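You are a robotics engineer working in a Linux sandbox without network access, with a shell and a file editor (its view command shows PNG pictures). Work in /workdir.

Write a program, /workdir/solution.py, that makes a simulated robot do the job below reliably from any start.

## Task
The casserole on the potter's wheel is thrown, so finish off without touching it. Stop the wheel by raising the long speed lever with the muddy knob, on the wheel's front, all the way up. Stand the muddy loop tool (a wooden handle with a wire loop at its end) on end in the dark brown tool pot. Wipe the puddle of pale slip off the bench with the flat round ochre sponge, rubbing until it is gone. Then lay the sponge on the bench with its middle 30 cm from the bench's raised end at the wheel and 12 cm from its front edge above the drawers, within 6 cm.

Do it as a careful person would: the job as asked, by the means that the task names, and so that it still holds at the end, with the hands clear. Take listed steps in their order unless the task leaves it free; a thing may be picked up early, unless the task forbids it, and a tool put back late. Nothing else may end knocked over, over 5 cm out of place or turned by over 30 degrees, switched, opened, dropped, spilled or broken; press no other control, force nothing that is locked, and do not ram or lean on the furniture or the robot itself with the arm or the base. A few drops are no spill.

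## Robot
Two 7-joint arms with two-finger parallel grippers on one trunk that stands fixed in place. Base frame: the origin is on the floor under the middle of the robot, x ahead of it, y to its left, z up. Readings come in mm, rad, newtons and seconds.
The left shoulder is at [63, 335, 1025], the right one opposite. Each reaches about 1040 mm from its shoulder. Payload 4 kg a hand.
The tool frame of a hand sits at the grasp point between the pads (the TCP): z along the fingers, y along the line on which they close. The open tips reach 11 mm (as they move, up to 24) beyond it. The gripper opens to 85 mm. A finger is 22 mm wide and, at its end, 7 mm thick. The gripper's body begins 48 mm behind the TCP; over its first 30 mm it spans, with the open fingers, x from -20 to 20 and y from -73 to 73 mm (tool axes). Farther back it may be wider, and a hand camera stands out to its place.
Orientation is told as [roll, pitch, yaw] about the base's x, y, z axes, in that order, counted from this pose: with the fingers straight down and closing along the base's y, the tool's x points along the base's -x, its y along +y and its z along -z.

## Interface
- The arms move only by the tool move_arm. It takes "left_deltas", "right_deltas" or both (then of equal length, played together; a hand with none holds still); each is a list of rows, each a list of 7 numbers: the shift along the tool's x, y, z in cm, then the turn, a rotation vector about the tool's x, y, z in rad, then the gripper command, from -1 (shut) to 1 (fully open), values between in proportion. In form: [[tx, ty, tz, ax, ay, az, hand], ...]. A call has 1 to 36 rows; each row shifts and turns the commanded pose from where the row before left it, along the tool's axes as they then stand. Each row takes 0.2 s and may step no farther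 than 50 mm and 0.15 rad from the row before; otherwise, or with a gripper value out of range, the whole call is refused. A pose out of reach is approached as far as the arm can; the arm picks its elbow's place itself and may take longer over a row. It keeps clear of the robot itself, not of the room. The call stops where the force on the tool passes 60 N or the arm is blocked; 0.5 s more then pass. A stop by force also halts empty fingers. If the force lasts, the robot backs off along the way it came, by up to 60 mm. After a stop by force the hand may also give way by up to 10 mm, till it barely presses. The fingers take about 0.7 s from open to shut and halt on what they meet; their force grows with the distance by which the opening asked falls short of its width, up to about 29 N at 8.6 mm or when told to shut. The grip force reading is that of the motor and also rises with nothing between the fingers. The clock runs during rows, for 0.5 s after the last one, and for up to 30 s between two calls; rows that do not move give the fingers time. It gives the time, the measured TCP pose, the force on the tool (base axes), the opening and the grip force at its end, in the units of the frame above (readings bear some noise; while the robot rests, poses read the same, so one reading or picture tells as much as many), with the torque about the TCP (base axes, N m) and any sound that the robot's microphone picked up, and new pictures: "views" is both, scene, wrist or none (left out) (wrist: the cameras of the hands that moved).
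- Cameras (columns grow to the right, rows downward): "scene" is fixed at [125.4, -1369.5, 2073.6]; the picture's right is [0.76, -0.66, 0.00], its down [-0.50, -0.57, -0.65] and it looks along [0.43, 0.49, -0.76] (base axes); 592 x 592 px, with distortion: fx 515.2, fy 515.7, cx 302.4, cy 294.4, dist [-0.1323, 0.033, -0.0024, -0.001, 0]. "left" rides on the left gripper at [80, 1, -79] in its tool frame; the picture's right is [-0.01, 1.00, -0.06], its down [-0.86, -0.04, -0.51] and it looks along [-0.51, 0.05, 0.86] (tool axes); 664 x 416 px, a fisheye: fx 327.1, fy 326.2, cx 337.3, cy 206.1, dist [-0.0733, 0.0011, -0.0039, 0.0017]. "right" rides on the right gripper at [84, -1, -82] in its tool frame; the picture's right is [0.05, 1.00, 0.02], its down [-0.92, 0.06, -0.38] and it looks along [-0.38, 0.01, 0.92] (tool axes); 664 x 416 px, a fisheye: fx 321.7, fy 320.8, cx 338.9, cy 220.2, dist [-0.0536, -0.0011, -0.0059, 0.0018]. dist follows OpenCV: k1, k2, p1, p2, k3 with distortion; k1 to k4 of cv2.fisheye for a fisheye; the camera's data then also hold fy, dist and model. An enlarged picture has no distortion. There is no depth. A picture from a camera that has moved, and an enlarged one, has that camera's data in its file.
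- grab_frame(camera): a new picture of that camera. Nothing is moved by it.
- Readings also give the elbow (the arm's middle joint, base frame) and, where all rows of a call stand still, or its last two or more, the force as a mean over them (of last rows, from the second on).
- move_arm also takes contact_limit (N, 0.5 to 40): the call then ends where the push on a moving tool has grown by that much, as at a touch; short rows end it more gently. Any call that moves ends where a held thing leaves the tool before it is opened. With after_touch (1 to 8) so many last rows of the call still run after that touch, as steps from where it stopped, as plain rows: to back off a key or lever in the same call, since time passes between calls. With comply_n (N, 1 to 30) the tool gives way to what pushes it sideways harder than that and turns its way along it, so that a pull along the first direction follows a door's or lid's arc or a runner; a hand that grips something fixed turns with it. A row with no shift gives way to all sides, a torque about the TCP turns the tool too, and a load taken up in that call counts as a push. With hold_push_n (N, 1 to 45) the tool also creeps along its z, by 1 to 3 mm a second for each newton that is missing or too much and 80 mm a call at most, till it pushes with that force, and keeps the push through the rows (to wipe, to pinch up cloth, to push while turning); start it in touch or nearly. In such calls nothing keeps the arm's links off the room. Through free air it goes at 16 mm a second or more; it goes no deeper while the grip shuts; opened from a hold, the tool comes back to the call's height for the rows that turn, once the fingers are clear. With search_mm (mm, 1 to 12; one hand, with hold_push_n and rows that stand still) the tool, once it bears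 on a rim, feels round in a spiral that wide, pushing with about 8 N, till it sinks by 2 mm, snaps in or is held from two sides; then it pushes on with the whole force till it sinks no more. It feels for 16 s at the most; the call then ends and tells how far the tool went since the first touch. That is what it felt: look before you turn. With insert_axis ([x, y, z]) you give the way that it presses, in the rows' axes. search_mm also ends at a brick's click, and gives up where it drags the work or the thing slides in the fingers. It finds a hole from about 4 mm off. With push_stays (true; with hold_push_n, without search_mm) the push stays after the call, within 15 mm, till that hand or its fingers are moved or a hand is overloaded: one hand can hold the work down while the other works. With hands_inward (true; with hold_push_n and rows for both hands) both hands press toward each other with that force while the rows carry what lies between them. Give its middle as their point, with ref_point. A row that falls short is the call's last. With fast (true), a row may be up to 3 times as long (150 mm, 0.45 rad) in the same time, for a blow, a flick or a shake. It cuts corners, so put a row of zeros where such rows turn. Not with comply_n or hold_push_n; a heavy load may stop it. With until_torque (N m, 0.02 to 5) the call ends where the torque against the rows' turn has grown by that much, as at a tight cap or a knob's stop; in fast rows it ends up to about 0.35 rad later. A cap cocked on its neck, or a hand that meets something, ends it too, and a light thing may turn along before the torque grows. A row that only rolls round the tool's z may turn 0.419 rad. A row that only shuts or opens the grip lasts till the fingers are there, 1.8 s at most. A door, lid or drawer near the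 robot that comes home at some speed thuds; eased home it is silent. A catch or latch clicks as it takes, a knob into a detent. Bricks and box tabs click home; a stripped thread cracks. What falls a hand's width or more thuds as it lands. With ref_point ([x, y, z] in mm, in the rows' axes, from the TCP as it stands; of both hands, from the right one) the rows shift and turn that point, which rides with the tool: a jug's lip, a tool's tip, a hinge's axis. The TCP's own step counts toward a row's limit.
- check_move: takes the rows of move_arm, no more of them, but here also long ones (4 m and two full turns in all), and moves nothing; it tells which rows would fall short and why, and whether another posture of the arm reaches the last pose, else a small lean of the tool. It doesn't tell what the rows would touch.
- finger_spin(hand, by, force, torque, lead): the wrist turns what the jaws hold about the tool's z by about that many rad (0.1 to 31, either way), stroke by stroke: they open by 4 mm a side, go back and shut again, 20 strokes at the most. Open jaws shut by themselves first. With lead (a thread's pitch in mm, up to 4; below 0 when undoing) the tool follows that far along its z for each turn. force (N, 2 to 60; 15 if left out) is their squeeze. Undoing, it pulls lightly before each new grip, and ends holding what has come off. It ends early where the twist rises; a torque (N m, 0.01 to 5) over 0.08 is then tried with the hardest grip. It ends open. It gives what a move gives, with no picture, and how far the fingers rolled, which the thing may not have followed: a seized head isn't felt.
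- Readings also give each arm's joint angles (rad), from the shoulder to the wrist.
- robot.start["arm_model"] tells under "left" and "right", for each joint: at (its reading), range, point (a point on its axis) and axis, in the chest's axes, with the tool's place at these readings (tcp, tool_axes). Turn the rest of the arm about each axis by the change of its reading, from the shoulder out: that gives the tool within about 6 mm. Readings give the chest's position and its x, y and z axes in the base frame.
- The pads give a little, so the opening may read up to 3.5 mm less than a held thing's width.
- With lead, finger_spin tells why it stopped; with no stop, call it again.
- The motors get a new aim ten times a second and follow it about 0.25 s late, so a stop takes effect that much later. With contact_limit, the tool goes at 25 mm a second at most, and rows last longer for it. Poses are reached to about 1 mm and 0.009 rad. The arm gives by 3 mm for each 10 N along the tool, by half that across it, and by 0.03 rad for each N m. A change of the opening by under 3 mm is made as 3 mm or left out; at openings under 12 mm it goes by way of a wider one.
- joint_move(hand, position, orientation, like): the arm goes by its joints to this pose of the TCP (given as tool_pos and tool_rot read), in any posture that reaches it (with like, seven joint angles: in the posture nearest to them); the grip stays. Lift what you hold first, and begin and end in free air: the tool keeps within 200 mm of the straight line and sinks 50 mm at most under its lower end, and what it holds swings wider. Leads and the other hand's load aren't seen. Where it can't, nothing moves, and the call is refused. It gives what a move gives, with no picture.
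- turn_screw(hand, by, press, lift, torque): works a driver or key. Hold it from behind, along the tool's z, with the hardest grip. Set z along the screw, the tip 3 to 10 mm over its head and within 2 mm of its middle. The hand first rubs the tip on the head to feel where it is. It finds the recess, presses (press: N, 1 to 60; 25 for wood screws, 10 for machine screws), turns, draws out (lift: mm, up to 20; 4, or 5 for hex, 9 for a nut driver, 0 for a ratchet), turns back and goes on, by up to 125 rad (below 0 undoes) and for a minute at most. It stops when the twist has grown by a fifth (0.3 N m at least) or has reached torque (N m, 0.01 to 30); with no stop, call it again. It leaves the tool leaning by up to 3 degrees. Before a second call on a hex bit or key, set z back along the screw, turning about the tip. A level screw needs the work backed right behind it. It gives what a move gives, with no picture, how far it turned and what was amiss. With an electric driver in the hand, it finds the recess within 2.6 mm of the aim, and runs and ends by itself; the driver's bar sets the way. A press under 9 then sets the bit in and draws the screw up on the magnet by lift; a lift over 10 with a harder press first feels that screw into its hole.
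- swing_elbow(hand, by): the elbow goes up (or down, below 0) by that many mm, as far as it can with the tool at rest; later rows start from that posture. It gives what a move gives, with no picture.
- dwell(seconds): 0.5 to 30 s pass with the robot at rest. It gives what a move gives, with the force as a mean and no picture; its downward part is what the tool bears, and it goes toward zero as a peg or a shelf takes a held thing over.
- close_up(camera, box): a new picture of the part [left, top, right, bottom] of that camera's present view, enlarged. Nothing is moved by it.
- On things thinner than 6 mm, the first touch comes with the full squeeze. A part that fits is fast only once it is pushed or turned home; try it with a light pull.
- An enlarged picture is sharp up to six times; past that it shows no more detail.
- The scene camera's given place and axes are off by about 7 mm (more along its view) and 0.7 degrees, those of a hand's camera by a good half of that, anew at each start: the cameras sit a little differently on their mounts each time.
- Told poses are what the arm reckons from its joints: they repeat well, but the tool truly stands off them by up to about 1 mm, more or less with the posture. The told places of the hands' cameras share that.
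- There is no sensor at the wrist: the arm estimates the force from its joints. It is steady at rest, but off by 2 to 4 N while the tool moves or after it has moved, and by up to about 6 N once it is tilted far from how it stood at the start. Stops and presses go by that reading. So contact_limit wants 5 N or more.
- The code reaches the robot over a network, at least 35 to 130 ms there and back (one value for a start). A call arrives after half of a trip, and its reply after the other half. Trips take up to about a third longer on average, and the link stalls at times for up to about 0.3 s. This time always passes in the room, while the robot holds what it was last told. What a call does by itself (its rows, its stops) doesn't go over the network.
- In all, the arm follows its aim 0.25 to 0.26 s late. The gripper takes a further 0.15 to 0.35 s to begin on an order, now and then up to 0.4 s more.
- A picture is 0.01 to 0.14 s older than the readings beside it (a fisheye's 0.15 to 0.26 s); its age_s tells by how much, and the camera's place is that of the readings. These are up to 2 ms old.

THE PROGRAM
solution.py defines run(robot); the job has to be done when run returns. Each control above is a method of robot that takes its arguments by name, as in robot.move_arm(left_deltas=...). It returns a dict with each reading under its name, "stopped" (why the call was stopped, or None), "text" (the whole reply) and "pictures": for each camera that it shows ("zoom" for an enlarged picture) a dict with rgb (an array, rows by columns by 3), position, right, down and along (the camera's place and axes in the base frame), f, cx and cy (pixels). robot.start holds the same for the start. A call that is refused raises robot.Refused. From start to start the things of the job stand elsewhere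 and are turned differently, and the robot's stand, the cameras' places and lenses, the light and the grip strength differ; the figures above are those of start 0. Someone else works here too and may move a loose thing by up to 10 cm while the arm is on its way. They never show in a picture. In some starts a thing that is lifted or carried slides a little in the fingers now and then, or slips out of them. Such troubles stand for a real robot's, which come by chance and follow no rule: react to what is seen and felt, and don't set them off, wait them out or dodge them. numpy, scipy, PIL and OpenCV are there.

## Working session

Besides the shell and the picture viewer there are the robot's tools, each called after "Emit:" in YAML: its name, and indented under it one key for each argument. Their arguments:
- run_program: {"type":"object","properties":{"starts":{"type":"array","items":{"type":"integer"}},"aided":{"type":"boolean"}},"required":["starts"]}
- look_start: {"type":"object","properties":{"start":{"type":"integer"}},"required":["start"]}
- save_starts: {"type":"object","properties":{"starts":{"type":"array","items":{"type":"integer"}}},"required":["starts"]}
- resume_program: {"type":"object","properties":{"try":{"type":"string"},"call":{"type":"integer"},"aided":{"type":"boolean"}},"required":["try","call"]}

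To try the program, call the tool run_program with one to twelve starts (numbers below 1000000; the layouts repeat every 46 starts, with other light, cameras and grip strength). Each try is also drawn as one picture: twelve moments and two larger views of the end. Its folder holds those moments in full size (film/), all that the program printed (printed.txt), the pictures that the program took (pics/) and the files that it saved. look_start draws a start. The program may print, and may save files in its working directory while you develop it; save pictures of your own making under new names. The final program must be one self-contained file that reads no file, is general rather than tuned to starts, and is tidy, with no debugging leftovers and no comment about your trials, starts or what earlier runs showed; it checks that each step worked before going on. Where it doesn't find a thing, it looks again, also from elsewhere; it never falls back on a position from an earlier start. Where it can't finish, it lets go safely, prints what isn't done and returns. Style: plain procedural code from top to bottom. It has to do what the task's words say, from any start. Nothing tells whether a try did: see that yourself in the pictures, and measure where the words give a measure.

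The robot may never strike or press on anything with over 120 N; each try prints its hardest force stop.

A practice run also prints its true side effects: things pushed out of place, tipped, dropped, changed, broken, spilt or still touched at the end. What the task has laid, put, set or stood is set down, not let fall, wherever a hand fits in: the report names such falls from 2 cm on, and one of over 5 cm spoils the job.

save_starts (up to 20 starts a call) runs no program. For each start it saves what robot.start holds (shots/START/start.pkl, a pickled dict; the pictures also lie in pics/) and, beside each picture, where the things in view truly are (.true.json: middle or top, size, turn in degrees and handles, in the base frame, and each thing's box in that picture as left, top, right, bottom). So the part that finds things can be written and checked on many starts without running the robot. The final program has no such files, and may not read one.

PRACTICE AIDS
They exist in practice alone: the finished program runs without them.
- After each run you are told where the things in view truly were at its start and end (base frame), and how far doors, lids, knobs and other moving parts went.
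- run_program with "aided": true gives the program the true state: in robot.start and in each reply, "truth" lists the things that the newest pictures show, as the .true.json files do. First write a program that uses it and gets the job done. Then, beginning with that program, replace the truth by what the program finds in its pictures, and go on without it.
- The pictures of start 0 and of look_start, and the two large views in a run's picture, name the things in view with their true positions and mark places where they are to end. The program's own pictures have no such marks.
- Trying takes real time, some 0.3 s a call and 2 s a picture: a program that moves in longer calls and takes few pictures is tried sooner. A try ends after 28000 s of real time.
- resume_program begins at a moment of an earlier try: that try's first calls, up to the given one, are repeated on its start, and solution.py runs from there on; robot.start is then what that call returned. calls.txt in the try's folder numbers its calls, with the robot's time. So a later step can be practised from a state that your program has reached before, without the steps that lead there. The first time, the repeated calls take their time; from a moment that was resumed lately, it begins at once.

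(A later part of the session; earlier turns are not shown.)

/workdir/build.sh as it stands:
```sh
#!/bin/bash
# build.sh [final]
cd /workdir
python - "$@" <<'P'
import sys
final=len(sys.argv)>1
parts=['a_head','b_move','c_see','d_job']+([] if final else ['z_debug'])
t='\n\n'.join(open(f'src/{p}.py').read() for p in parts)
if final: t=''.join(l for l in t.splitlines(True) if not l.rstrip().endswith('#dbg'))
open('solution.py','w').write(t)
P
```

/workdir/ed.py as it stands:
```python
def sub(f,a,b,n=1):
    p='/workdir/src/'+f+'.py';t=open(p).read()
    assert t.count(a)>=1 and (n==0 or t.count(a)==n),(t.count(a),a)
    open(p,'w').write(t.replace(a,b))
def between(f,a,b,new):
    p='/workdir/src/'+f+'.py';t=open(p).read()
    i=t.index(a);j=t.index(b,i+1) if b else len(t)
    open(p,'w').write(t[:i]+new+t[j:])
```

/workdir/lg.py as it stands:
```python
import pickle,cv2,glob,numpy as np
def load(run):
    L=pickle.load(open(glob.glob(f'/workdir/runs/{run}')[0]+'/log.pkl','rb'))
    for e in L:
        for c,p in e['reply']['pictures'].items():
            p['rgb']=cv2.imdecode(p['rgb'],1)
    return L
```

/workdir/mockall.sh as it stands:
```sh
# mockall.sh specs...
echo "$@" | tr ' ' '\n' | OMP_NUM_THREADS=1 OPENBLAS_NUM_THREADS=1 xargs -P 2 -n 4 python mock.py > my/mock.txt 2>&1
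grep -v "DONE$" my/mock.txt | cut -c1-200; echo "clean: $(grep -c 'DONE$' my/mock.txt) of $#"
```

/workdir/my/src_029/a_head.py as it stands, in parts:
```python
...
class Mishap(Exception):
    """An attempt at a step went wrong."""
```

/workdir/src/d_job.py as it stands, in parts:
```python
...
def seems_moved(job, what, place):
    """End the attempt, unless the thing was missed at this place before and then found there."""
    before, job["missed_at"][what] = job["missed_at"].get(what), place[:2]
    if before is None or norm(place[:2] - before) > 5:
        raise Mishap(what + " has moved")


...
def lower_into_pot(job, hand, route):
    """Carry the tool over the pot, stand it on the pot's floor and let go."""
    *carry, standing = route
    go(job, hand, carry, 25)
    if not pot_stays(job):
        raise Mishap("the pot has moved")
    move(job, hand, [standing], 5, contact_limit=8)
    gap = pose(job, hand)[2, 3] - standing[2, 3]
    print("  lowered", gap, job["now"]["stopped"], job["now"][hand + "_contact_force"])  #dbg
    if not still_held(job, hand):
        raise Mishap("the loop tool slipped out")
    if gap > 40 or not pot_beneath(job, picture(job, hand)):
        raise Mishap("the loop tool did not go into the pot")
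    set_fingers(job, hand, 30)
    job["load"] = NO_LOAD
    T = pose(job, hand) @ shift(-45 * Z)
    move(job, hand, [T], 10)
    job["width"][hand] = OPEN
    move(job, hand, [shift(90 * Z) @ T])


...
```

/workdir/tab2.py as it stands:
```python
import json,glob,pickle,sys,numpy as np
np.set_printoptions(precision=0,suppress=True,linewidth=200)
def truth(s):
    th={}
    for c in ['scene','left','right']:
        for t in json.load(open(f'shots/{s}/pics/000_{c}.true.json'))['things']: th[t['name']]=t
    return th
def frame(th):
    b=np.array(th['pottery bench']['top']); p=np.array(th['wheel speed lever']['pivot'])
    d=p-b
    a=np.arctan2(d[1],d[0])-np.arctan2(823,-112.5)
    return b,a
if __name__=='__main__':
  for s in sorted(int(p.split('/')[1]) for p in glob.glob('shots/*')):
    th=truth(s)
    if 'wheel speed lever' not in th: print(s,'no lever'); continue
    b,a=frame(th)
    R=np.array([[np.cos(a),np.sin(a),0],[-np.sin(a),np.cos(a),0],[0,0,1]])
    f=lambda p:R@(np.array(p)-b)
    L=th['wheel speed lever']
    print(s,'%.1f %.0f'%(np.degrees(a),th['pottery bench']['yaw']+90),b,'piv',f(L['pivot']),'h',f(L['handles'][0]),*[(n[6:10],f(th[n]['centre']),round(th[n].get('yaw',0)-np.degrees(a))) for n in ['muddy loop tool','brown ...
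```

```bash
cd /workdir && python - <<'P'
from ed import *
sub('d_job','''        raise Mishap("the pot has moved")
''','''        seems_moved(job, "the pot", job["pot"])
''',2)
P
echo -n " 34 35 36 37 38 39 40 41 42 43 44 45 91 137 183 86 132 85 82 88" >> my/uniq.txt; time bash mockall.sh 34 35 36 37 38 39 40 41 42 43 44 45 91 137 183 86 132 85 82 88; python mock.py -v 45 | cut -c1-160
```

```text
91 DONE loop 7.1
42 DONE 1x some slip is left; 2x no arm reaches the puddle; puddle 11.7 puddle 11.7 puddle 11.7 puddle 11.7 puddle 20.2 wiped 4.9 puddle 13.8 wiped 4.9 puddle 13.9 wiped 5.0 puddle 13.9 wiped 5.0 pudd
137 DONE loop 7.1
183 DONE loop 7.1
44 DONE LIMIT pot 4.5
45 DONE 1x the loop tool had to be laid down for a better grip; loop 7.3
clean: 14 of 20
bench 1.0 
far lever [ 238.  143. -182.] 12.3 
   approach the lever left swing 1.7
lever left [ 35. -40.] [ 238.  143. -182.] 12.3 
  push touch touch [0.0, 0.0, 0.0]
  lever after 32.3 
   approach the bench right  0.7
  clutter [0. 0. 0. 0.] 0.1618028938761257
   approach the bench right  0.1
  touch [ 110. -480.] touch 0.49997798292028506 [0.0, 0.0, 0.0]
  clutter [   0.    0.    0. 1000.] 0.1618028938761257
   approach the bench right  0.2
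  touch [110. -80.] touch 0.49997805352946756 [0.0, 0.0, 0.0]
bench felt 1.0 
   approach the pot right  0.1
  seek the pot [ 250. -364.  115.] right [ 250. -364.  115.] 
pot [ 250. -364.] False 
  scene pot [ 250. -364.] 
   approach the loop tool right  0.4
  seek the loop tool [ 130 -280    0] right [ 141. -338.    0.] 
tool [ 141. -338.    3.] 
  scene pot [ 250. -364.] 
   approach the loop tool right  7.3
tool grip right 42 lean 56 cant 0 skew 0
  stays  
  stays  
  stays  
  width 15 [0.0, 0.0, 0.0]
   approach the middle of the bench right  0.3
   approach a place on the bench right  -1.9
The attempt failed: the loop tool had to be laid down for a better grip
   approach the pot right  0.3
  seek the pot [ 250. -364.  115.] right [ 250. -364.  115.] 
pot [ 250. -364.] False 
  scene pot [ 250. -364.] 
   approach the loop tool right  0.4
  seek the loop tool [ 130 -280    0] right [ 130. -140.    0.] 
   approach the loop tool right  0.3
  seek the loop tool [ 130. -140.    0.] right [ 130. -140.    0.] 
tool [ 130. -140.    3.] 
  scene pot [ 250. -364.] 
   approach the loop tool right  0.3
tool grip right 22 lean 24 cant 0 skew 0
  stays  
  stays  
  stays  
  width 15 [0.0, 0.0, 0.0]
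   approach the middle of the bench right  0.1
   approach the pot right  0.9
in pot [  0. 180.  30.] 174 0.5 
  scene pot [ 250. -364.] 
  lowered -7.415028412083302e-05 None [0.0, 0.0, 0.0]
  held? 15 4.0
  beneath 120 0
   approach the pot right  0.3
  seek the pot [ 250. -364.  115.] right [ 250. -364.  115.] 
pot [ 250. -364.] True 
   approach the puddle right  0.1
  seek the puddle [ 228. -168.    0.] right [ 228. -168.    0.] 
   approach the sponge right  0.1
  seek the sponge [327. -82.   0.] right [327. -82.   0.] 
   approach the sponge right  0.5
sponge grip right [20. 12.] 0.0 [327. -82.]  
  held? 50.0 4.0
   approach the puddle right  0.5
rub 0.0 0.0 12 
  rubbed [0.0, 0.0, 0.0] 
  held? 50.0 4.0
   approach the wiped place right  3.1
  slip left 0 unseen 0 []
   approach a place on the bench right  0.3
   approach the sponge right  0.6
laid [ 119. -294.]  
   approach the wiped place right  0.2
  slip left 0 unseen 0 []
Done.

45 DONE 1x the loop tool had to be laid down for a better grip; loop 7.3
real	3m26.755s
user	5m52.216s
sys	0m2.686s
```

```bash
cd /workdir && ./build.sh && python - <<'P'
import cv2,numpy as np,glob
d='runs/029_start42/pics/'
fs=sorted(glob.glob(d+'*.png'))
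print([f[-14:] for f in fs[-14:]])
ims=[cv2.imread(f) for f in fs[-9:]]
ims=[cv2.resize(i,(int(i.shape[1]*400/i.shape[0]),400)) for i in ims]
ims=[np.pad(i,((0,0),(0,640-i.shape[1]),(0,0))) for i in ims]
cv2.imwrite('my/b.png',np.vstack([np.hstack(ims[i:i+3]) for i in (0,3,6)]))
P
```

```text
['s/101_zoom.png', '/106_right.png', '/113_right.png', '/116_right.png', '/120_right.png', '/123_right.png', '/126_right.png', '/130_right.png', '/135_right.png', '/153_right.png', 's/154_zoom.png', '/164_right.png', '/167_right.png', 's/168_zoom.png']
```

View /workdir/my/b.png

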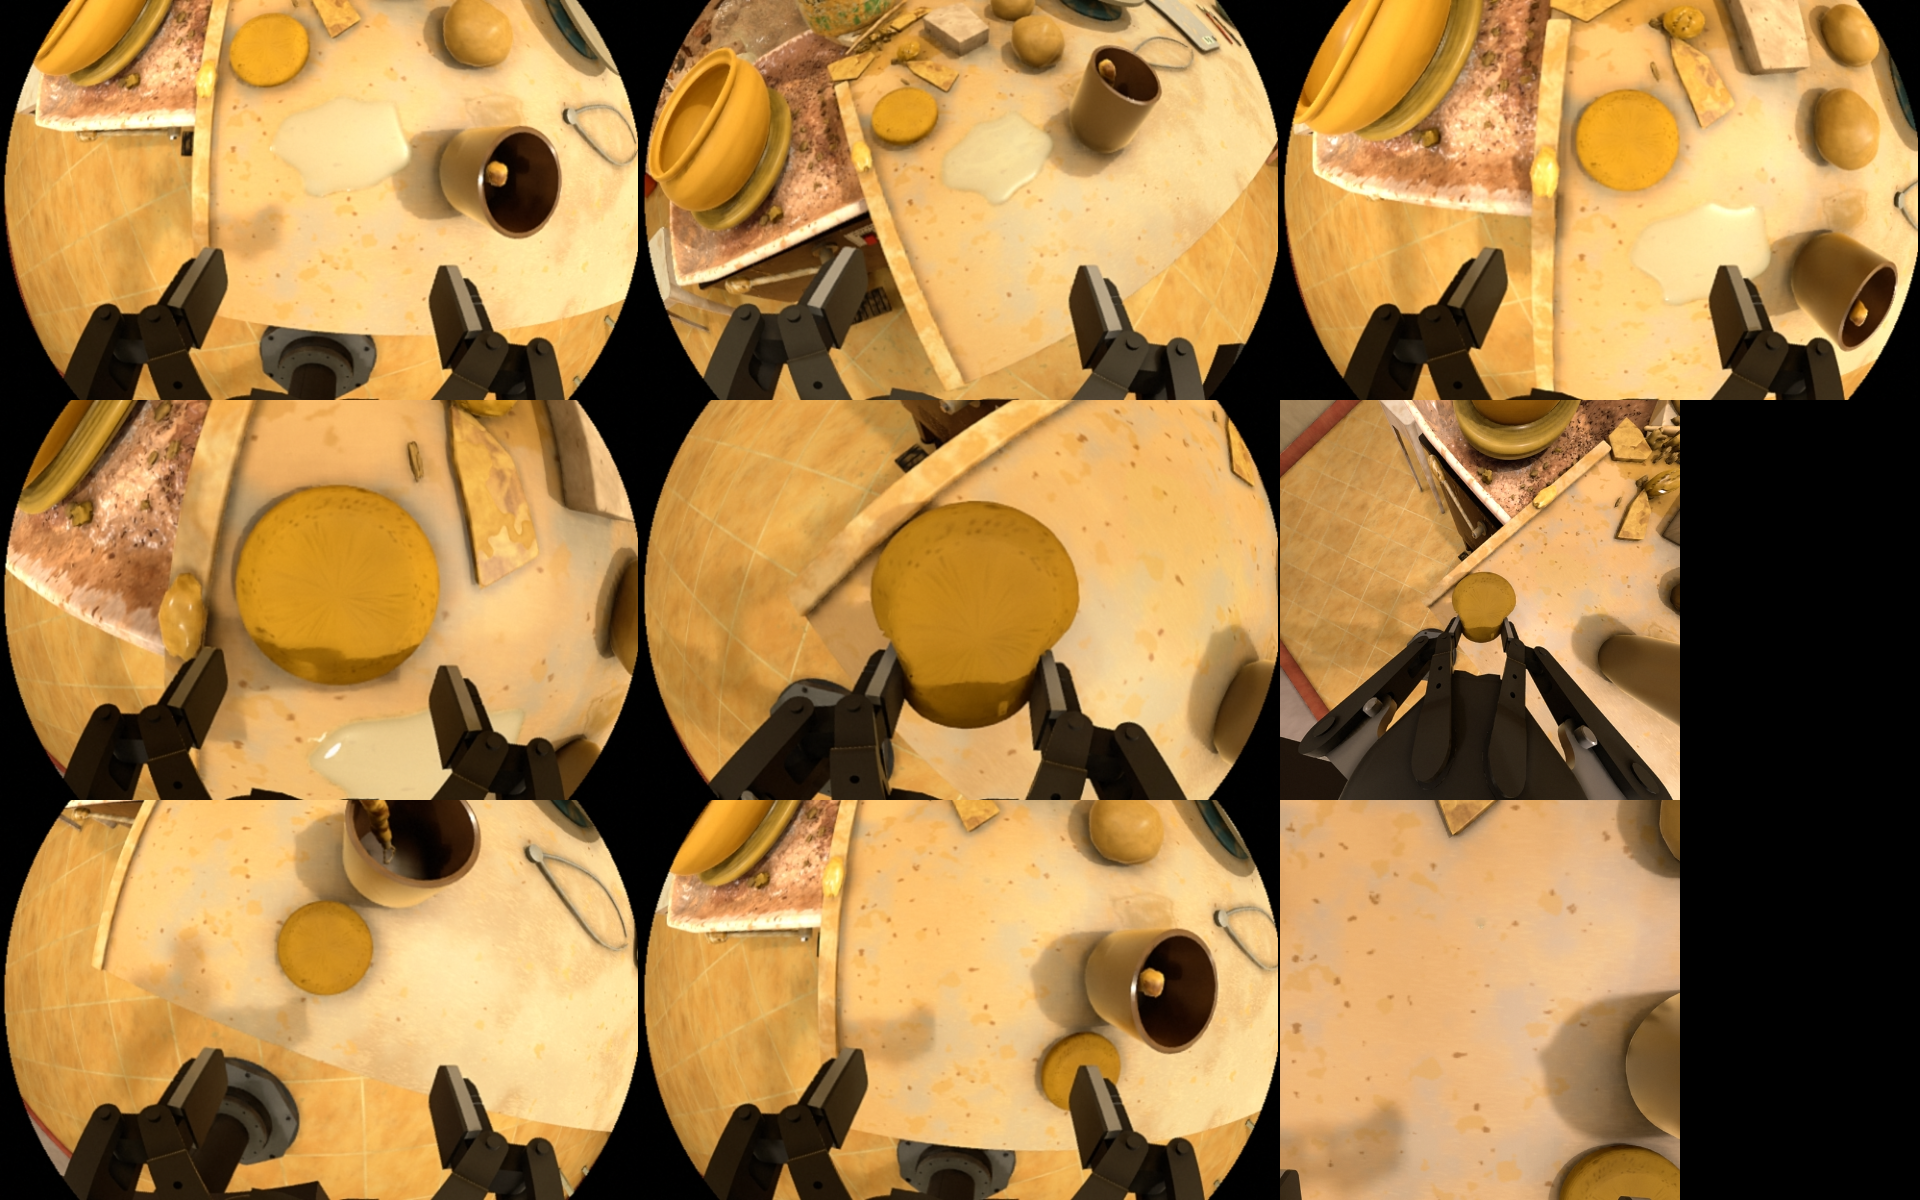

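Emit:
run_program:
  starts: [45,39,91,137,183,42,88,86,132,85,82,90]
  aided: true

```text
start 45: the program ran to its end; ended at 294 s after 140 calls; force stops 0; side effects: none; picture: runs/031_start45/film.png
truly, at the start (base frame, mm): wheel speed lever middle [618.0, 55.0, 535.0], turned to 20.0 degrees (shut 0.0, open 30.0); muddy loop tool middle [430.0, -443.0, 715.0], turned 153.0 degrees; brown tool pot middle [558.0, -491.0, 765.0], turned -96.0 degrees; muddy round sponge middle [662.0, -218.0, 719.0]; pottery bench top [626.0, -815.0, 708.0], turned -96.0 degrees; middle-sized clay ball middle [685.0, -449.0, 739.0]
truly, at the end (base frame, mm): wheel speed lever middle [617.0, 49.0, 549.0], turned to 0.0 degrees (shut 0.0, open 30.0); muddy loop tool middle [533.0, -533.0, 776.0], turned -100.0 degrees; brown tool pot middle [529.0, -548.0, 765.0], turned -95.0 degrees; muddy round sponge middle [435.0, -412.0, 719.0]; pottery bench top [626.0, -815.0, 708.0], turned -96.0 degrees
truly, parts that move: wheel speed lever turns from 0 (shut) to 30 (open) degrees: 20 at the start, -0 to 20 on the way, 0 at the end; wheel head turns from 0 (shut) to 360 (open) degrees: 35633.2 at the start, 35633.2 to 43728 on the way, 43728 at the end; wheel power switch turns from 0 (shut) to 24 (open) degrees: 24 at the start, 24 to 24 on the way, 24 at the end; wheel reverse switch turns from 0 (shut) to 24 (open) degrees: -0 at the start, -0 to -0 on the way, -0 at the end; calliper leg turns from 0 (shut) to 70 (open) degrees: 0 at the start, 0 to 0 on the way, 0 at the end; top bench drawer slides from 0 (shut) to 360 (open) mm: 0 at the start, 0 to 0 on the way, 0 at the end; middle bench drawer slides from 0 (shut) to 360 (open) mm: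 0 at the start, 0 to 0 on the way, 0 at the end; banding wheel top turns from 0 (shut) to 360 (open) degrees: -0 at the start, -0 to -0 on the way, -0 at the end
The attempt failed: the loop tool has moved
Done.

start 39: the program ran to its end; ended at 243 s after 111 calls; force stops 0; side effects: none; picture: runs/031_start39/film.png
truly, at the start (base frame, mm): wheel speed lever middle [756.0, -481.0, 549.0], turned to 20.0 degrees (shut 0.0, open 30.0); muddy loop tool middle [285.0, -659.0, 729.0], turned 152.0 degrees; brown tool pot middle [293.0, -858.0, 779.0], turned -146.0 degrees; muddy round sponge middle [606.0, -713.0, 733.0]; pottery bench top [177.0, -1131.0, 722.0], turned -138.0 degrees
truly, at the end (base frame, mm): wheel speed lever middle [752.0, -485.0, 563.0], turned to 0.0 degrees (shut 0.0, open 30.0); muddy loop tool middle [310.0, -847.0, 792.0], turned -142.0 degrees; brown tool pot middle [293.0, -858.0, 779.0], turned -146.0 degrees; muddy round sponge middle [305.0, -704.0, 733.0]; pottery bench top [177.0, -1131.0, 722.0], turned -138.0 degrees
truly, parts that move: wheel speed lever turns from 0 (shut) to 30 (open) degrees: 20 at the start, -0 to 20 on the way, 0 at the end; wheel head turns from 0 (shut) to 360 (open) degrees: 34243.8 at the start, 34243.8 to 42286.4 on the way, 42286.4 at the end; wheel power switch turns from 0 (shut) to 24 (open) degrees: 24 at the start, 24 to 24 on the way, 24 at the end; wheel reverse switch turns from 0 (shut) to 24 (open) degrees: -0 at the start, -0 to -0 on the way, -0 at the end; calliper leg turns from 0 (shut) to 70 (open) degrees: 0 at the start, 0 to 0 on the way, 0 at the end; top bench drawer slides from 0 (shut) to 360 (open) mm: 0 at the start, 0 to 0 on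 the way, 0 at the end; banding wheel top turns from 0 (shut) to 360 (open) degrees: -0 at the start, -0 to -0 on the way, -0 at the end; middle bench drawer slides from 0 (shut) to 360 (open) mm: 0 at the start, 0 to 0 on the way, 0 at the end
Done.

start 91: the program ran to its end; ended at 244 s after 113 calls; force stops 0; side effects: none; picture: runs/031_start91/film.png
truly, at the start (base frame, mm): wheel speed lever middle [886.0, 229.0, 550.0], turned to 20.0 degrees (shut 0.0, open 30.0); muddy loop tool middle [698.0, -268.0, 730.0], turned 153.0 degrees; brown tool pot middle [826.0, -316.0, 781.0], turned -96.0 degrees; muddy round sponge middle [931.0, -43.0, 735.0]; pottery bench top [894.0, -640.0, 723.0], turned -96.0 degrees
truly, at the end (base frame, mm): wheel speed lever middle [886.0, 224.0, 564.0], turned to 0.0 degrees (shut 0.0, open 30.0); muddy loop tool middle [843.0, -308.0, 793.0], turned -154.0 degrees; brown tool pot middle [826.0, -316.0, 781.0], turned -96.0 degrees; muddy round sponge middle [700.0, -241.0, 734.0]; pottery bench top [894.0, -640.0, 723.0], turned -96.0 degrees
truly, parts that move: wheel speed lever turns from 0 (shut) to 30 (open) degrees: 20 at the start, -0 to 20 on the way, 0 at the end; wheel head turns from 0 (shut) to 360 (open) degrees: 35541.6 at the start, 35541.6 to 43517.7 on the way, 43517.7 at the end; wheel power switch turns from 0 (shut) to 24 (open) degrees: 24 at the start, 24 to 24 on the way, 24 at the end; wheel reverse switch turns from 0 (shut) to 24 (open) degrees: -0 at the start, -0 to -0 on the way, -0 at the end; calliper leg turns from 0 (shut) to 70 (open) degrees: 0 at the start, 0 to 0 on the way, 0 at the end; top bench drawer slides from 0 (shut) to 360 (open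) mm: 0 at the start, 0 to 0 on the way, 0 at the end; banding wheel top turns from 0 (shut) to 360 (open) degrees: -0 at the start, -0 to -0 on the way, -0 at the end; middle bench drawer slides from 0 (shut) to 360 (open) mm: 0 at the start, 0 to 0 on the way, 0 at the end
Done.

start 137: the program ran to its end; ended at 246 s after 113 calls; force stops 0; side effects: none; picture: runs/031_start137/film.png
truly, at the start (base frame, mm): wheel speed lever middle [886.0, 229.0, 548.0], turned to 20.0 degrees (shut 0.0, open 30.0); muddy loop tool middle [698.0, -268.0, 728.0], turned 153.0 degrees; brown tool pot middle [826.0, -316.0, 778.0], turned -96.0 degrees; muddy round sponge middle [931.0, -43.0, 732.0]; pottery bench top [894.0, -640.0, 721.0], turned -96.0 degrees
truly, at the end (base frame, mm): wheel speed lever middle [886.0, 224.0, 562.0], turned to 0.0 degrees (shut 0.0, open 30.0); muddy loop tool middle [844.0, -309.0, 791.0], turned -155.0 degrees; brown tool pot middle [826.0, -316.0, 778.0], turned -96.0 degrees; muddy round sponge middle [698.0, -241.0, 732.0]; pottery bench top [894.0, -640.0, 721.0], turned -96.0 degrees
truly, parts that move: wheel speed lever turns from 0 (shut) to 30 (open) degrees: 20 at the start, -0 to 20 on the way, 0 at the end; wheel head turns from 0 (shut) to 360 (open) degrees: 24508.7 at the start, 24508.7 to 32964.8 on the way, 32964.8 at the end; wheel power switch turns from 0 (shut) to 24 (open) degrees: 24 at the start, 24 to 24 on the way, 24 at the end; wheel reverse switch turns from 0 (shut) to 24 (open) degrees: -0 at the start, -0 to -0 on the way, -0 at the end; calliper leg turns from 0 (shut) to 70 (open) degrees: 0 at the start, 0 to 0 on the way, 0 at the end; top bench drawer slides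 from 0 (shut) to 360 (open) mm: 0 at the start, 0 to 0 on the way, 0 at the end; banding wheel top turns from 0 (shut) to 360 (open) degrees: -0 at the start, -0 to -0 on the way, -0 at the end; middle bench drawer slides from 0 (shut) to 360 (open) mm: 0 at the start, 0 to 0 on the way, 0 at the end
Done.

start 183: the program ran to its end; ended at 245 s after 117 calls; force stops 0; side effects: none; picture: runs/031_start183/film.png
truly, at the start (base frame, mm): wheel speed lever middle [886.0, 229.0, 542.0], turned to 20.0 degrees (shut 0.0, open 30.0); muddy loop tool middle [698.0, -268.0, 722.0], turned 153.0 degrees; brown tool pot middle [826.0, -316.0, 772.0], turned -96.0 degrees; muddy round sponge middle [931.0, -43.0, 726.0]; pottery bench top [894.0, -640.0, 715.0], turned -96.0 degrees
truly, at the end (base frame, mm): wheel speed lever middle [886.0, 224.0, 556.0], turned to 0.0 degrees (shut 0.0, open 30.0); muddy loop tool middle [843.0, -309.0, 785.0], turned -158.0 degrees; brown tool pot middle [826.0, -316.0, 772.0], turned -96.0 degrees; muddy round sponge middle [697.0, -236.0, 726.0]; pottery bench top [894.0, -640.0, 715.0], turned -96.0 degrees
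truly, parts that move: wheel speed lever turns from 0 (shut) to 30 (open) degrees: 20 at the start, -0 to 20 on the way, 0 at the end; wheel head turns from 0 (shut) to 360 (open) degrees: 23750.7 at the start, 23750.7 to 32105.8 on the way, 32105.8 at the end; wheel power switch turns from 0 (shut) to 24 (open) degrees: 24 at the start, 24 to 24 on the way, 24 at the end; wheel reverse switch turns from 0 (shut) to 24 (open) degrees: -0 at the start, -0 to -0 on the way, -0 at the end; calliper leg turns from 0 (shut) to 70 (open) degrees: 0 at the start, 0 to 0 on the way, 0 at the end; top bench drawer slides from 0 (shut) to 360 (open) mm: 0 at the start, 0 to 0 on the way, 0 at the end; banding wheel top turns from 0 (shut) to 360 (open) degrees: -0 at the start, -0 to -0 on the way, -0 at the end; middle bench drawer slides from 0 (shut) to 360 (open) mm: 0 at the start, 0 to 0 on the way, 0 at the end
Done.

start 42: the program ran to its end; ended at 235 s after 111 calls; force stops 0; side effects: none; picture: runs/031_start42/film.png
truly, at the start (base frame, mm): wheel speed lever middle [876.0, -332.0, 542.0], turned to 20.0 degrees (shut 0.0, open 30.0); muddy loop tool middle [424.0, -564.0, 722.0], turned 98.0 degrees; brown tool pot middle [515.0, -683.0, 772.0], turned -140.0 degrees; muddy round sponge middle [755.0, -580.0, 726.0]; pottery bench top [381.0, -1048.0, 715.0], turned -131.0 degrees
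truly, at the end (base frame, mm): wheel speed lever middle [872.0, -336.0, 556.0], turned to 0.0 degrees (shut 0.0, open 30.0); muddy loop tool middle [532.0, -670.0, 785.0], turned -137.0 degrees; brown tool pot middle [515.0, -683.0, 772.0], turned -140.0 degrees; muddy round sponge middle [458.0, -591.0, 726.0]; pottery bench top [381.0, -1048.0, 715.0], turned -131.0 degrees
truly, parts that move: wheel speed lever turns from 0 (shut) to 30 (open) degrees: 20 at the start, -0 to 20 on the way, 0 at the end; wheel head turns from 0 (shut) to 360 (open) degrees: 31895.6 at the start, 31895.6 to 40222.6 on the way, 40222.6 at the end; wheel power switch turns from 0 (shut) to 24 (open) degrees: 24 at the start, 24 to 24 on the way, 24 at the end; wheel reverse switch turns from 0 (shut) to 24 (open) degrees: -0 at the start, -0 to -0 on the way, -0 at the end; calliper leg turns from 0 (shut) to 70 (open) degrees: 0 at the start, 0 to 0 on the way, 0 at the end; top bench drawer slides from 0 (shut) to 360 (open) mm: 0 at the start, 0 to 0 on the way, 0 at the end; middle bench drawer slides from 0 (shut) to 360 (open) mm: 0 at the start, 0 to 0 on the way, 0 at the end; banding wheel top turns from 0 (shut) to 360 (open) degrees: -0 at the start, -0 to -0 on the way, -0 at the end
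Done.

start 88: the program ran to its end; ended at 235 s after 110 calls; force stops 0; side effects: none; picture: runs/031_start88/film.png
truly, at the start (base frame, mm): wheel speed lever middle [876.0, -331.0, 542.0], turned to 20.0 degrees (shut 0.0, open 30.0); muddy loop tool middle [424.0, -564.0, 722.0], turned 98.0 degrees; brown tool pot middle [515.0, -683.0, 772.0], turned -140.0 degrees; muddy round sponge middle [755.0, -580.0, 726.0]; pottery bench top [382.0, -1047.0, 714.0], turned -131.0 degrees
truly, at the end (base frame, mm): wheel speed lever middle [872.0, -336.0, 556.0], turned to 0.0 degrees (shut 0.0, open 30.0); muddy loop tool middle [530.0, -679.0, 783.0], turned -176.0 degrees; brown tool pot middle [515.0, -683.0, 772.0], turned -140.0 degrees; muddy round sponge middle [442.0, -596.0, 726.0]; pottery bench top [382.0, -1047.0, 714.0], turned -131.0 degrees
truly, parts that move: wheel speed lever turns from 0 (shut) to 30 (open) degrees: 20 at the start, -0 to 20 on the way, 0 at the end; wheel head turns from 0 (shut) to 360 (open) degrees: 33084.5 at the start, 33084.5 to 41617.7 on the way, 41617.7 at the end; wheel power switch turns from 0 (shut) to 24 (open) degrees: 24 at the start, 24 to 24 on the way, 24 at the end; wheel reverse switch turns from 0 (shut) to 24 (open) degrees: -0 at the start, -0 to -0 on the way, -0 at the end; calliper leg turns from 0 (shut) to 70 (open) degrees: 0 at the start, 0 to 0 on the way, 0 at the end; top bench drawer slides from 0 (shut) to 360 (open) mm: 0 at the start, 0 to 0 on the way, 0 at the end; banding wheel top turns from 0 (shut) to 360 (open) degrees: -0 at the start, -0 to -0 on the way, -0 at the end; middle bench drawer slides from 0 (shut) to 360 (open) mm: 0 at the start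, 0 to 0 on the way, 0 at the end
Done.

start 86: the program ran to its end; ended at 266 s after 135 calls; force stops 0; side effects: none; picture: runs/031_start86/film.png
truly, at the start (base frame, mm): wheel speed lever middle [545.0, 200.0, 533.0], turned to 20.0 degrees (shut 0.0, open 30.0); muddy loop tool middle [796.0, -280.0, 714.0], turned -86.0 degrees; brown tool pot middle [910.0, -196.0, 764.0], turned 23.0 degrees; muddy round sponge middle [792.0, 77.0, 718.0]; pottery bench top [1256.0, -301.0, 706.0], turned -41.0 degrees
truly, at the end (base frame, mm): wheel speed lever middle [549.0, 196.0, 547.0], turned to 0.0 degrees (shut 0.0, open 30.0); muddy loop tool middle [928.0, -187.0, 777.0], turned -157.0 degrees; brown tool pot middle [910.0, -196.0, 764.0], turned 23.0 degrees; muddy round sponge middle [801.0, -220.0, 718.0]; pottery bench top [1256.0, -301.0, 706.0], turned -41.0 degrees
truly, parts that move: wheel speed lever turns from 0 (shut) to 30 (open) degrees: 20 at the start, -0 to 20 on the way, 0 at the end; wheel head turns from 0 (shut) to 360 (open) degrees: 28640.2 at the start, 28640.2 to 36477.8 on the way, 36477.8 at the end; wheel power switch turns from 0 (shut) to 24 (open) degrees: 24 at the start, 24 to 24 on the way, 24 at the end; wheel reverse switch turns from 0 (shut) to 24 (open) degrees: -0 at the start, -0 to -0 on the way, -0 at the end; top bench drawer slides from 0 (shut) to 360 (open) mm: 0 at the start, 0 to 0 on the way, 0 at the end; calliper leg turns from 0 (shut) to 70 (open) degrees: 0 at the start, 0 to 0 on the way, 0 at the end; banding wheel top turns from 0 (shut) to 360 (open) degrees: -0 at the start, -0 to -0 on the way, -0 at the end
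The attempt failed: the loop tool has moved
Done.

start 132: the program ran to its end; ended at 243 s after 113 calls; force stops 0; side effects: none; picture: runs/031_start132/film.png
truly, at the start (base frame, mm): wheel speed lever middle [753.0, 122.0, 538.0], turned to 20.0 degrees (shut 0.0, open 30.0); muddy loop tool middle [591.0, -395.0, 718.0], turned -131.0 degrees; brown tool pot middle [732.0, -417.0, 768.0], turned -22.0 degrees; muddy round sponge middle [841.0, -139.0, 722.0]; pottery bench top [902.0, -735.0, 710.0], turned -86.0 degrees
truly, at the end (base frame, mm): wheel speed lever middle [753.0, 116.0, 551.0], turned to 0.0 degrees (shut 0.0, open 30.0); muddy loop tool middle [750.0, -413.0, 780.0], turned -165.0 degrees; brown tool pot middle [732.0, -417.0, 768.0], turned -22.0 degrees; muddy round sponge middle [628.0, -369.0, 722.0]; pottery bench top [902.0, -735.0, 710.0], turned -86.0 degrees
truly, parts that move: wheel speed lever turns from 0 (shut) to 30 (open) degrees: 20 at the start, -0 to 20 on the way, 0 at the end; wheel head turns from 0 (shut) to 360 (open) degrees: 25571.7 at the start, 25571.7 to 33761.2 on the way, 33761.2 at the end; wheel power switch turns from 0 (shut) to 24 (open) degrees: 24 at the start, 24 to 24 on the way, 24 at the end; wheel reverse switch turns from 0 (shut) to 24 (open) degrees: -0 at the start, -0 to -0 on the way, -0 at the end; calliper leg turns from 0 (shut) to 70 (open) degrees: 0 at the start, 0 to 0 on the way, 0 at the end; top bench drawer slides from 0 (shut) to 360 (open) mm: 0 at the start, 0 to 0 on the way, 0 at the end; banding wheel top turns from 0 (shut) to 360 (open) degrees: -0 at the start, -0 to -0 on the way, -0 at the end; middle bench drawer slides from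 0 (shut) to 360 (open) mm: 0 at the start, 0 to 0 on the way, 0 at the end
Done.

start 85: the program ran to its end; ended at 248 s after 121 calls; force stops 0; side effects: none; picture: runs/031_start85/film.png
truly, at the start (base frame, mm): wheel speed lever middle [756.0, -481.0, 546.0], turned to 20.0 degrees (shut 0.0, open 30.0); muddy loop tool middle [285.0, -659.0, 726.0], turned 152.0 degrees; brown tool pot middle [293.0, -858.0, 776.0], turned -146.0 degrees; muddy round sponge middle [606.0, -713.0, 730.0]; pottery bench top [177.0, -1131.0, 718.0], turned -138.0 degrees; wet clay dab middle [635.0, -641.0, 731.0]
truly, at the end (base frame, mm): wheel speed lever middle [752.0, -485.0, 559.0], turned to 0.0 degrees (shut 0.0, open 30.0); muddy loop tool middle [307.0, -846.0, 788.0], turned -145.0 degrees; brown tool pot middle [293.0, -858.0, 776.0], turned -146.0 degrees; muddy round sponge middle [308.0, -706.0, 730.0]; pottery bench top [177.0, -1131.0, 718.0], turned -138.0 degrees
truly, parts that move: wheel speed lever turns from 0 (shut) to 30 (open) degrees: 20 at the start, -0 to 20 on the way, 0 at the end; wheel head turns from 0 (shut) to 360 (open) degrees: 43250.3 at the start, 43250.3 to 51203.1 on the way, 51203.1 at the end; wheel power switch turns from 0 (shut) to 24 (open) degrees: 24 at the start, 24 to 24 on the way, 24 at the end; wheel reverse switch turns from 0 (shut) to 24 (open) degrees: -0 at the start, -0 to -0 on the way, -0 at the end; calliper leg turns from 0 (shut) to 70 (open) degrees: 0 at the start, 0 to 0 on the way, 0 at the end; top bench drawer slides from 0 (shut) to 360 (open) mm: 0 at the start, 0 to 0 on the way, 0 at the end; middle bench drawer slides from 0 (shut) to 360 (open) mm: 0 at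 the start, 0 to 0 on the way, 0 at the end; banding wheel top turns from 0 (shut) to 360 (open) degrees: -0 at the start, -0 to -0 on the way, -0 at the end
The attempt failed: the bench was not found
Done.

start 82: the program ran to its end; ended at 250 s after 117 calls; force stops 0; side effects: none; picture: runs/031_start82/film.png
truly, at the start (base frame, mm): wheel speed lever middle [493.0, 241.0, 540.0], turned to 20.0 degrees (shut 0.0, open 30.0); muddy loop tool middle [277.0, -227.0, 720.0], turned -149.0 degrees; brown tool pot middle [471.0, -286.0, 770.0], turned -138.0 degrees; muddy round sponge middle [562.0, -26.0, 724.0]; pottery bench top [580.0, -624.0, 712.0], turned -90.0 degrees; wet clay dab middle [529.0, 45.0, 725.0]; middle-sized clay ball middle [605.0, -254.0, 743.0]
truly, at the end (base frame, mm): wheel speed lever middle [493.0, 236.0, 553.0], turned to 0.0 degrees (shut 0.0, open 30.0); muddy loop tool middle [481.0, -304.0, 783.0], turned 127.0 degrees; brown tool pot middle [471.0, -286.0, 770.0], turned -138.0 degrees; muddy round sponge middle [352.0, -246.0, 724.0]; pottery bench top [580.0, -624.0, 712.0], turned -90.0 degrees
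truly, parts that move: wheel speed lever turns from 0 (shut) to 30 (open) degrees: 20 at the start, -0 to 20 on the way, 0 at the end; wheel head turns from 0 (shut) to 360 (open) degrees: 21135.1 at the start, 21135.1 to 29315.3 on the way, 29315.3 at the end; wheel power switch turns from 0 (shut) to 24 (open) degrees: 24 at the start, 24 to 24 on the way, 24 at the end; wheel reverse switch turns from 0 (shut) to 24 (open) degrees: -0 at the start, -0 to -0 on the way, -0 at the end; calliper leg turns from 0 (shut) to 70 (open) degrees: 0 at the start, 0 to 0 on the way, 0 at the end; top bench drawer slides from 0 (shut) to 360 (open) mm: 0 at the start, 0 to 0 on the way, 0 at the end; middle bench drawer slides from 0 (shut) to 360 (open) mm: 0 at the start, 0 to 0 on the way, 0 at the end; banding wheel top turns from 0 (shut) to 360 (open) degrees: -0 at the start, -0 to -0 on the way, -0 at the end
Done.

start 90: the program ran to its end; ended at 237 s after 113 calls; force stops 0; side effects: none; picture: runs/031_start90/film.png
truly, at the start (base frame, mm): wheel speed lever middle [605.0, 109.0, 550.0], turned to 20.0 degrees (shut 0.0, open 30.0); muddy loop tool middle [438.0, -338.0, 730.0], turned -10.0 degrees; brown tool pot middle [517.0, -447.0, 780.0], turned -5.0 degrees; muddy round sponge middle [661.0, -162.0, 734.0]; pottery bench top [650.0, -760.0, 723.0], turned -93.0 degrees; wet clay dab middle [632.0, -90.0, 736.0]
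truly, at the end (base frame, mm): wheel speed lever middle [605.0, 103.0, 564.0], turned to 0.0 degrees (shut 0.0, open 30.0); muddy loop tool middle [527.0, -434.0, 792.0], turned -125.0 degrees; brown tool pot middle [517.0, -447.0, 780.0], turned -5.0 degrees; muddy round sponge middle [441.0, -367.0, 734.0]; pottery bench top [650.0, -760.0, 723.0], turned -93.0 degrees
truly, parts that move: wheel speed lever turns from 0 (shut) to 30 (open) degrees: 20 at the start, -0 to 20 on the way, 0 at the end; wheel head turns from 0 (shut) to 360 (open) degrees: 24152.3 at the start, 24152.3 to 31933.2 on the way, 31933.2 at the end; wheel power switch turns from 0 (shut) to 24 (open) degrees: 24 at the start, 24 to 24 on the way, 24 at the end; wheel reverse switch turns from 0 (shut) to 24 (open) degrees: -0 at the start, -0 to -0 on the way, -0 at the end; calliper leg turns from 0 (shut) to 70 (open) degrees: 0 at the start, 0 to 0 on the way, 0 at the end; top bench drawer slides from 0 (shut) to 360 (open) mm: 0 at the start, 0 to 0 on the way, 0 at the end; middle bench drawer slides from 0 (shut) to 360 (open) mm: 0 at the start, 0 to 0 on the way, 0 at the end; banding wheel top turns from 0 (shut) to 360 (open) degrees: -0 at the start, -0 to -0 on the way, -0 at the end
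Done.
```

```bash
cd /workdir && cut -c1-170 runs/031_start45/out.txt | grep -v "^   #" | sed -n 12,70p; grep -h "push\|lever after" runs/031*/out.txt | cut -c1-110; grep "^bench" runs/031*/out.txt | grep -v felt; cat pt.py | head -40
```

```text
   approach the bench right  0.1
  touch [  60. -420.] stopped in row 21 (right hand): the force on the tool changed by as much as was asked; the commanded pose now lies on the row's line, as far along a
bench felt 1.0 ERR [-0.9  2.5 -0.4  0.1]
   approach the pot right  0.1
  seek the pot [ 247.6 -364.3  115. ] right [ 250.2 -366.3  115. ] [62 67]
pot [ 250.2 -366.3] False ERR [-0.1  1. ]
  scene pot [ 271.5 -383. ] [56 64]
   approach the loop tool right  0.4
  seek the loop tool [ 130 -280    0] right [ 140.6 -339.7    0. ] 221 61
   approach the loop tool right  0.9
  seek the loop tool [ 140.6 -339.7    0. ] right [ 141.1 -339.3    0. ] 211 48
tool [ 141.1 -339.3    2.7] ERR [-0.7  1.9 -0.1] 1.3
  scene pot None [ 0 65]
   approach the loop tool right  7.2
tool grip right 6 lean 0 cant -6 skew -30
  stays not [-31 -61 -31  23   0   0] ERR [-0.7  1.9 -0.1] 1.3
The attempt failed: the loop tool has moved
   approach the pot right  0.1
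  seek the pot [ 247.6 -364.3  115. ] right [ 227.  -422.7  115. ] [ 0 66]
   approach the pot right  0.1
  seek the pot [ 227.  -422.7  115. ] right [ 227.  -425.7  115. ] [61 67]
pot [ 227.  -425.7] False ERR [0.  1.2]
  scene pot None [28 51]
   approach the loop tool right  0.3
  seek the loop tool [ 130 -280    0] right [ 141.4 -340.3    0. ] 220 76
   approach the loop tool right  0.8
  seek the loop tool [ 141.4 -340.3    0. ] right [ 141.1 -339.4    0. ] 214 69
tool [ 141.1 -339.4    2.7] ERR [-0.7  1.8 -0.1] 1.3
  scene pot [ 247.9 -441.7] [45 56]
   approach the loop tool right  3.6
tool grip right 13 lean 8 cant 6 skew 15
  stays [-69  66  64  74  62  16] ERR [-0.7  1.8 -0.1] 1.3
  stays [-70  67  70  73   6   0] ERR [-0.7  1.8 -0.1] 1.3
  stays [-70  14  20  19  10   0] ERR [-0.7  1.8 -0.1] 1.3
  width 15.7 [-1.3, 1.8, 4.5]
   approach the middle of the bench right  0.2
   approach the pot right  1.3
in pot [-45. 180.  30.] 51 0.8 HELD [-0.6  0.6  0.8] tilt 76
  scene pot [ 247.9 -441.7] [56 61]
  lowered 0.13964817360715642 None [-1.6, 1.6, -1.0]
  held? 15.1 35.9
  beneath 50 7
   approach the pot right  0.3
  seek the pot [ 227.  -425.7  115. ] right [ 227.4 -425.3  115. ] [56 67]
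  ochre in pot 83
pot [ 227.4 -425.3] True ERR [0.4 1.5]
   approach the puddle right  0.2
  seek the puddle [ 227.  -170.8    0. ] right [ 228.  -170.6    0. ] [56 67]
   approach the sponge right  0.1
  seek the sponge [327.6 -84.7   0. ] right [328.2 -84.    0. ] [70 72]
   approach the sponge right  0.5
sponge grip right [10. 12.] 0.0 [328.3 -85. ] [69 73] ERR [0.5 1.7]
  held? 51.3 4.6
   approach the puddle right  0.5
rub 10.0 0.0 12 SPG [21.   0.2 16.6] tilt None f 4.5
  rubbed [-0.2, 3.4, 0.8] SPG [22.2 -1.  11.3] tilt None f 3.9
  held? 51.3 4.5
   approach the wiped place right  3.0
  slip left 0 unseen 0 []
  push stopped in row 15 (left hand): the force on the tool changed by as much as was asked; the commanded pos
  lever after 31.831777777777774 ERR [0.8 0.1 0.7] now 0.0
  push stopped in row 15 (left hand): the force on the tool changed by as much as was asked; the commanded pos
  lever after 31.92066666666666 ERR [-0.7 -0.7  1. ] now 0.0
  push stopped in row 17 (left hand): the force on the tool changed by as much as was asked; the commanded pos
  lever after 32.45399999999999 ERR [ 1.   0.5 -0.5] now 0.0
  push stopped in row 16 (right hand): the force on the tool changed by as much as was asked; the commanded po
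  lever after 33.841111111111104 ERR [ 4.8  0.8 -5.4] now 0.0
  push stopped in row 14 (right hand): the force on the tool changed by as much as was asked; the commanded po
  lever after 31.5651111111111 ERR [2.8 1.8 1.3] now 0.0
  push stopped in row 12 (left hand): the force on the tool changed by as much as was asked; the commanded pos
  lever after 29.822444444444443 ERR [-0.1 -0.9  6.9] now 0.0
  push stopped in row 14 (left hand): the force on the tool changed by as much as was asked; the commanded pos
  lever after 32.365111111111105 ERR [-0.9 -1.2 -2.2] now 0.0
  push stopped in row 13 (right hand): the force on the tool changed by as much as was asked; the commanded po
  lever after 32.00955555555555 ERR [ 0.  -0.1 -0. ] now 0.0
  push stopped in row 12 (left hand): the force on the tool changed by as much as was asked; the commanded pos
  lever after 31.5651111111111 ERR [ 1.4 -0.4  0.3] now 0.0
  push stopped in row 19 (right hand): the force on the tool changed by as much as was asked; the commanded po
  lever after 32.80955555555555 ERR [ 1.3  1.2 -2.5] now 0.0
  push stopped in row 13 (left hand): the force on the tool changed by as much as was asked; the commanded pos
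  lever after 31.653999999999993 ERR [ 1.6 -0.4  1.5] now 0.0
  push stopped in row 14 (left hand): the force on the tool changed by as much as was asked; the commanded pos
  lever after 31.476222222222212 ERR [ 1.2 -1.5 -0.4] now 0.0
runs/031_start132/out.txt:bench 1.0 ERR [-2.9  2.2  5.   0. ]
runs/031_start137/out.txt:bench 1.0 ERR [ 1.7  2.3 -6.  -0.2]
runs/031_start183/out.txt:bench 1.0 ERR [-2.7 -0.5  0.   0.2]
runs/031_start39/out.txt:bench 0.8070175438596491 ERR [-7.2 -2.  -7.   1.9]
runs/031_start42/out.txt:bench 1.0 ERR [-5.   2.9  0.   0.7]
runs/031_start45/out.txt:bench 1.0 ERR [ 0.6 -5.1  7.   0. ]
runs/031_start82/out.txt:bench 1.0 ERR [ 0.4  1.3  3.  -0. ]
runs/031_start85/out.txt:bench 0.6666666666666666 ERR [ 1.3  2.  -3.  -0.3]
runs/031_start85/out.txt:bench 0.9473684210526315 ERR [-0.6 -0.4 -3.   0.9]
runs/031_start86/out.txt:bench 1.0 ERR [-1.8  2.   9.  -0.1]
runs/031_start88/out.txt:bench 0.9298245614035088 ERR [-4.4 -0.3  1.   0.2]
runs/031_start90/out.txt:bench 1.0 ERR [-3.3  1.1 -8.   0.2]
runs/031_start91/out.txt:bench 0.9649122807017544 ERR [ 5.1  7.7 -8.  -0.1]
import pickle,time,glob
from lg import load
import geo
from geo import save,mont
for _p in ('a_head','b_move','c_see'): exec(compile(open(f'/workdir/src/{_p}.py').read(),_p,'exec'))
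np.set_printoptions(precision=1,suppress=True,linewidth=200)
def true_bench(T):
    T={t['name']:t for t in T} if isinstance(T,list) else T
    b=np.array(T['pottery bench']['top']); d=np.array(T['wheel speed lever']['pivot'])-b
    return shift(b)@turn(Z,np.arctan2(d[1],d[0])-np.arctan2(823,-112.5))@shift([-350,680,0])
def fake(now,bench,**k):
    return {'now':now,'bench':bench,'load':np.zeros((0,5)),'camera_error':dict.fromkeys(HANDS,np.zeros(3)),'pot':None,'busy':None,**k}
_c={}
def shots(run,*need,call=None):
    """yield (job, view, truth, entry)"""
    if run not in _c: _c.clear(); _c[run]=load(run)
    L=_c[run]; B=true_bench(L[0]['reply']['truth']) if 'truth' in L[0]['reply'] else None; truth={}
    for n,e in enumerate(L):
        r=e['reply']; e['n']=n
        if 'left_tool_pos' in r: now=r
        truth={**truth,**{t['name']:t for t in r.get('truth',[])}}
        if all((w[1:] not in e['stack']) if w[0]=='!' else (w in e['stack']) for w in need) and (call is None or e['call']==call):
            for c,p in r['pictures'].items():
                job=fake(now,B if B is not None else e['bench'],**{'camera_error':calib(run),**e.get('job',{})})
                yield job,make_view(job,p,e['kw'].get('camera',c)),truth,e
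import os
def calib(run):
    f=f'/workdir/my/cal_{run.split("start")[1]}.pkl'
    if not os.path.exists(f):
        L=_c[run]; pickle.dump({h:camera_error(h,[L[0]['reply']]) for h in HANDS},open(f,'wb'))
    return pickle.load(open(f,'rb'))
def local(job,p): return apply(np.linalg.inv(job['bench']),p)
def err(B,T):
    D=np.linalg.inv(T)@B; return np.array([*D[:3,3],np.arctan2(D[1,0],D[0,0])/DEG])
def u8(c): return np.nan_to_num(c).clip(0,255).astype(np.uint8).copy()
R8=[f'008_start{s}' for s in (1,3,5,9,17,18,24,30)]
R10=[f'010_start{s}' for s in (1,3,5,9,12,17,18,24,27,30)]
def true_tool(job,tr):
    t=tr['muddy loop tool']; yaw=t['yaw']*DEG-np.arctan2(job['bench'][1,0],job['bench'][0,0])
    return local(job,t['centre'])[:2]-65*np.array([np.cos(yaw),np.sin(yaw)]),yaw
```

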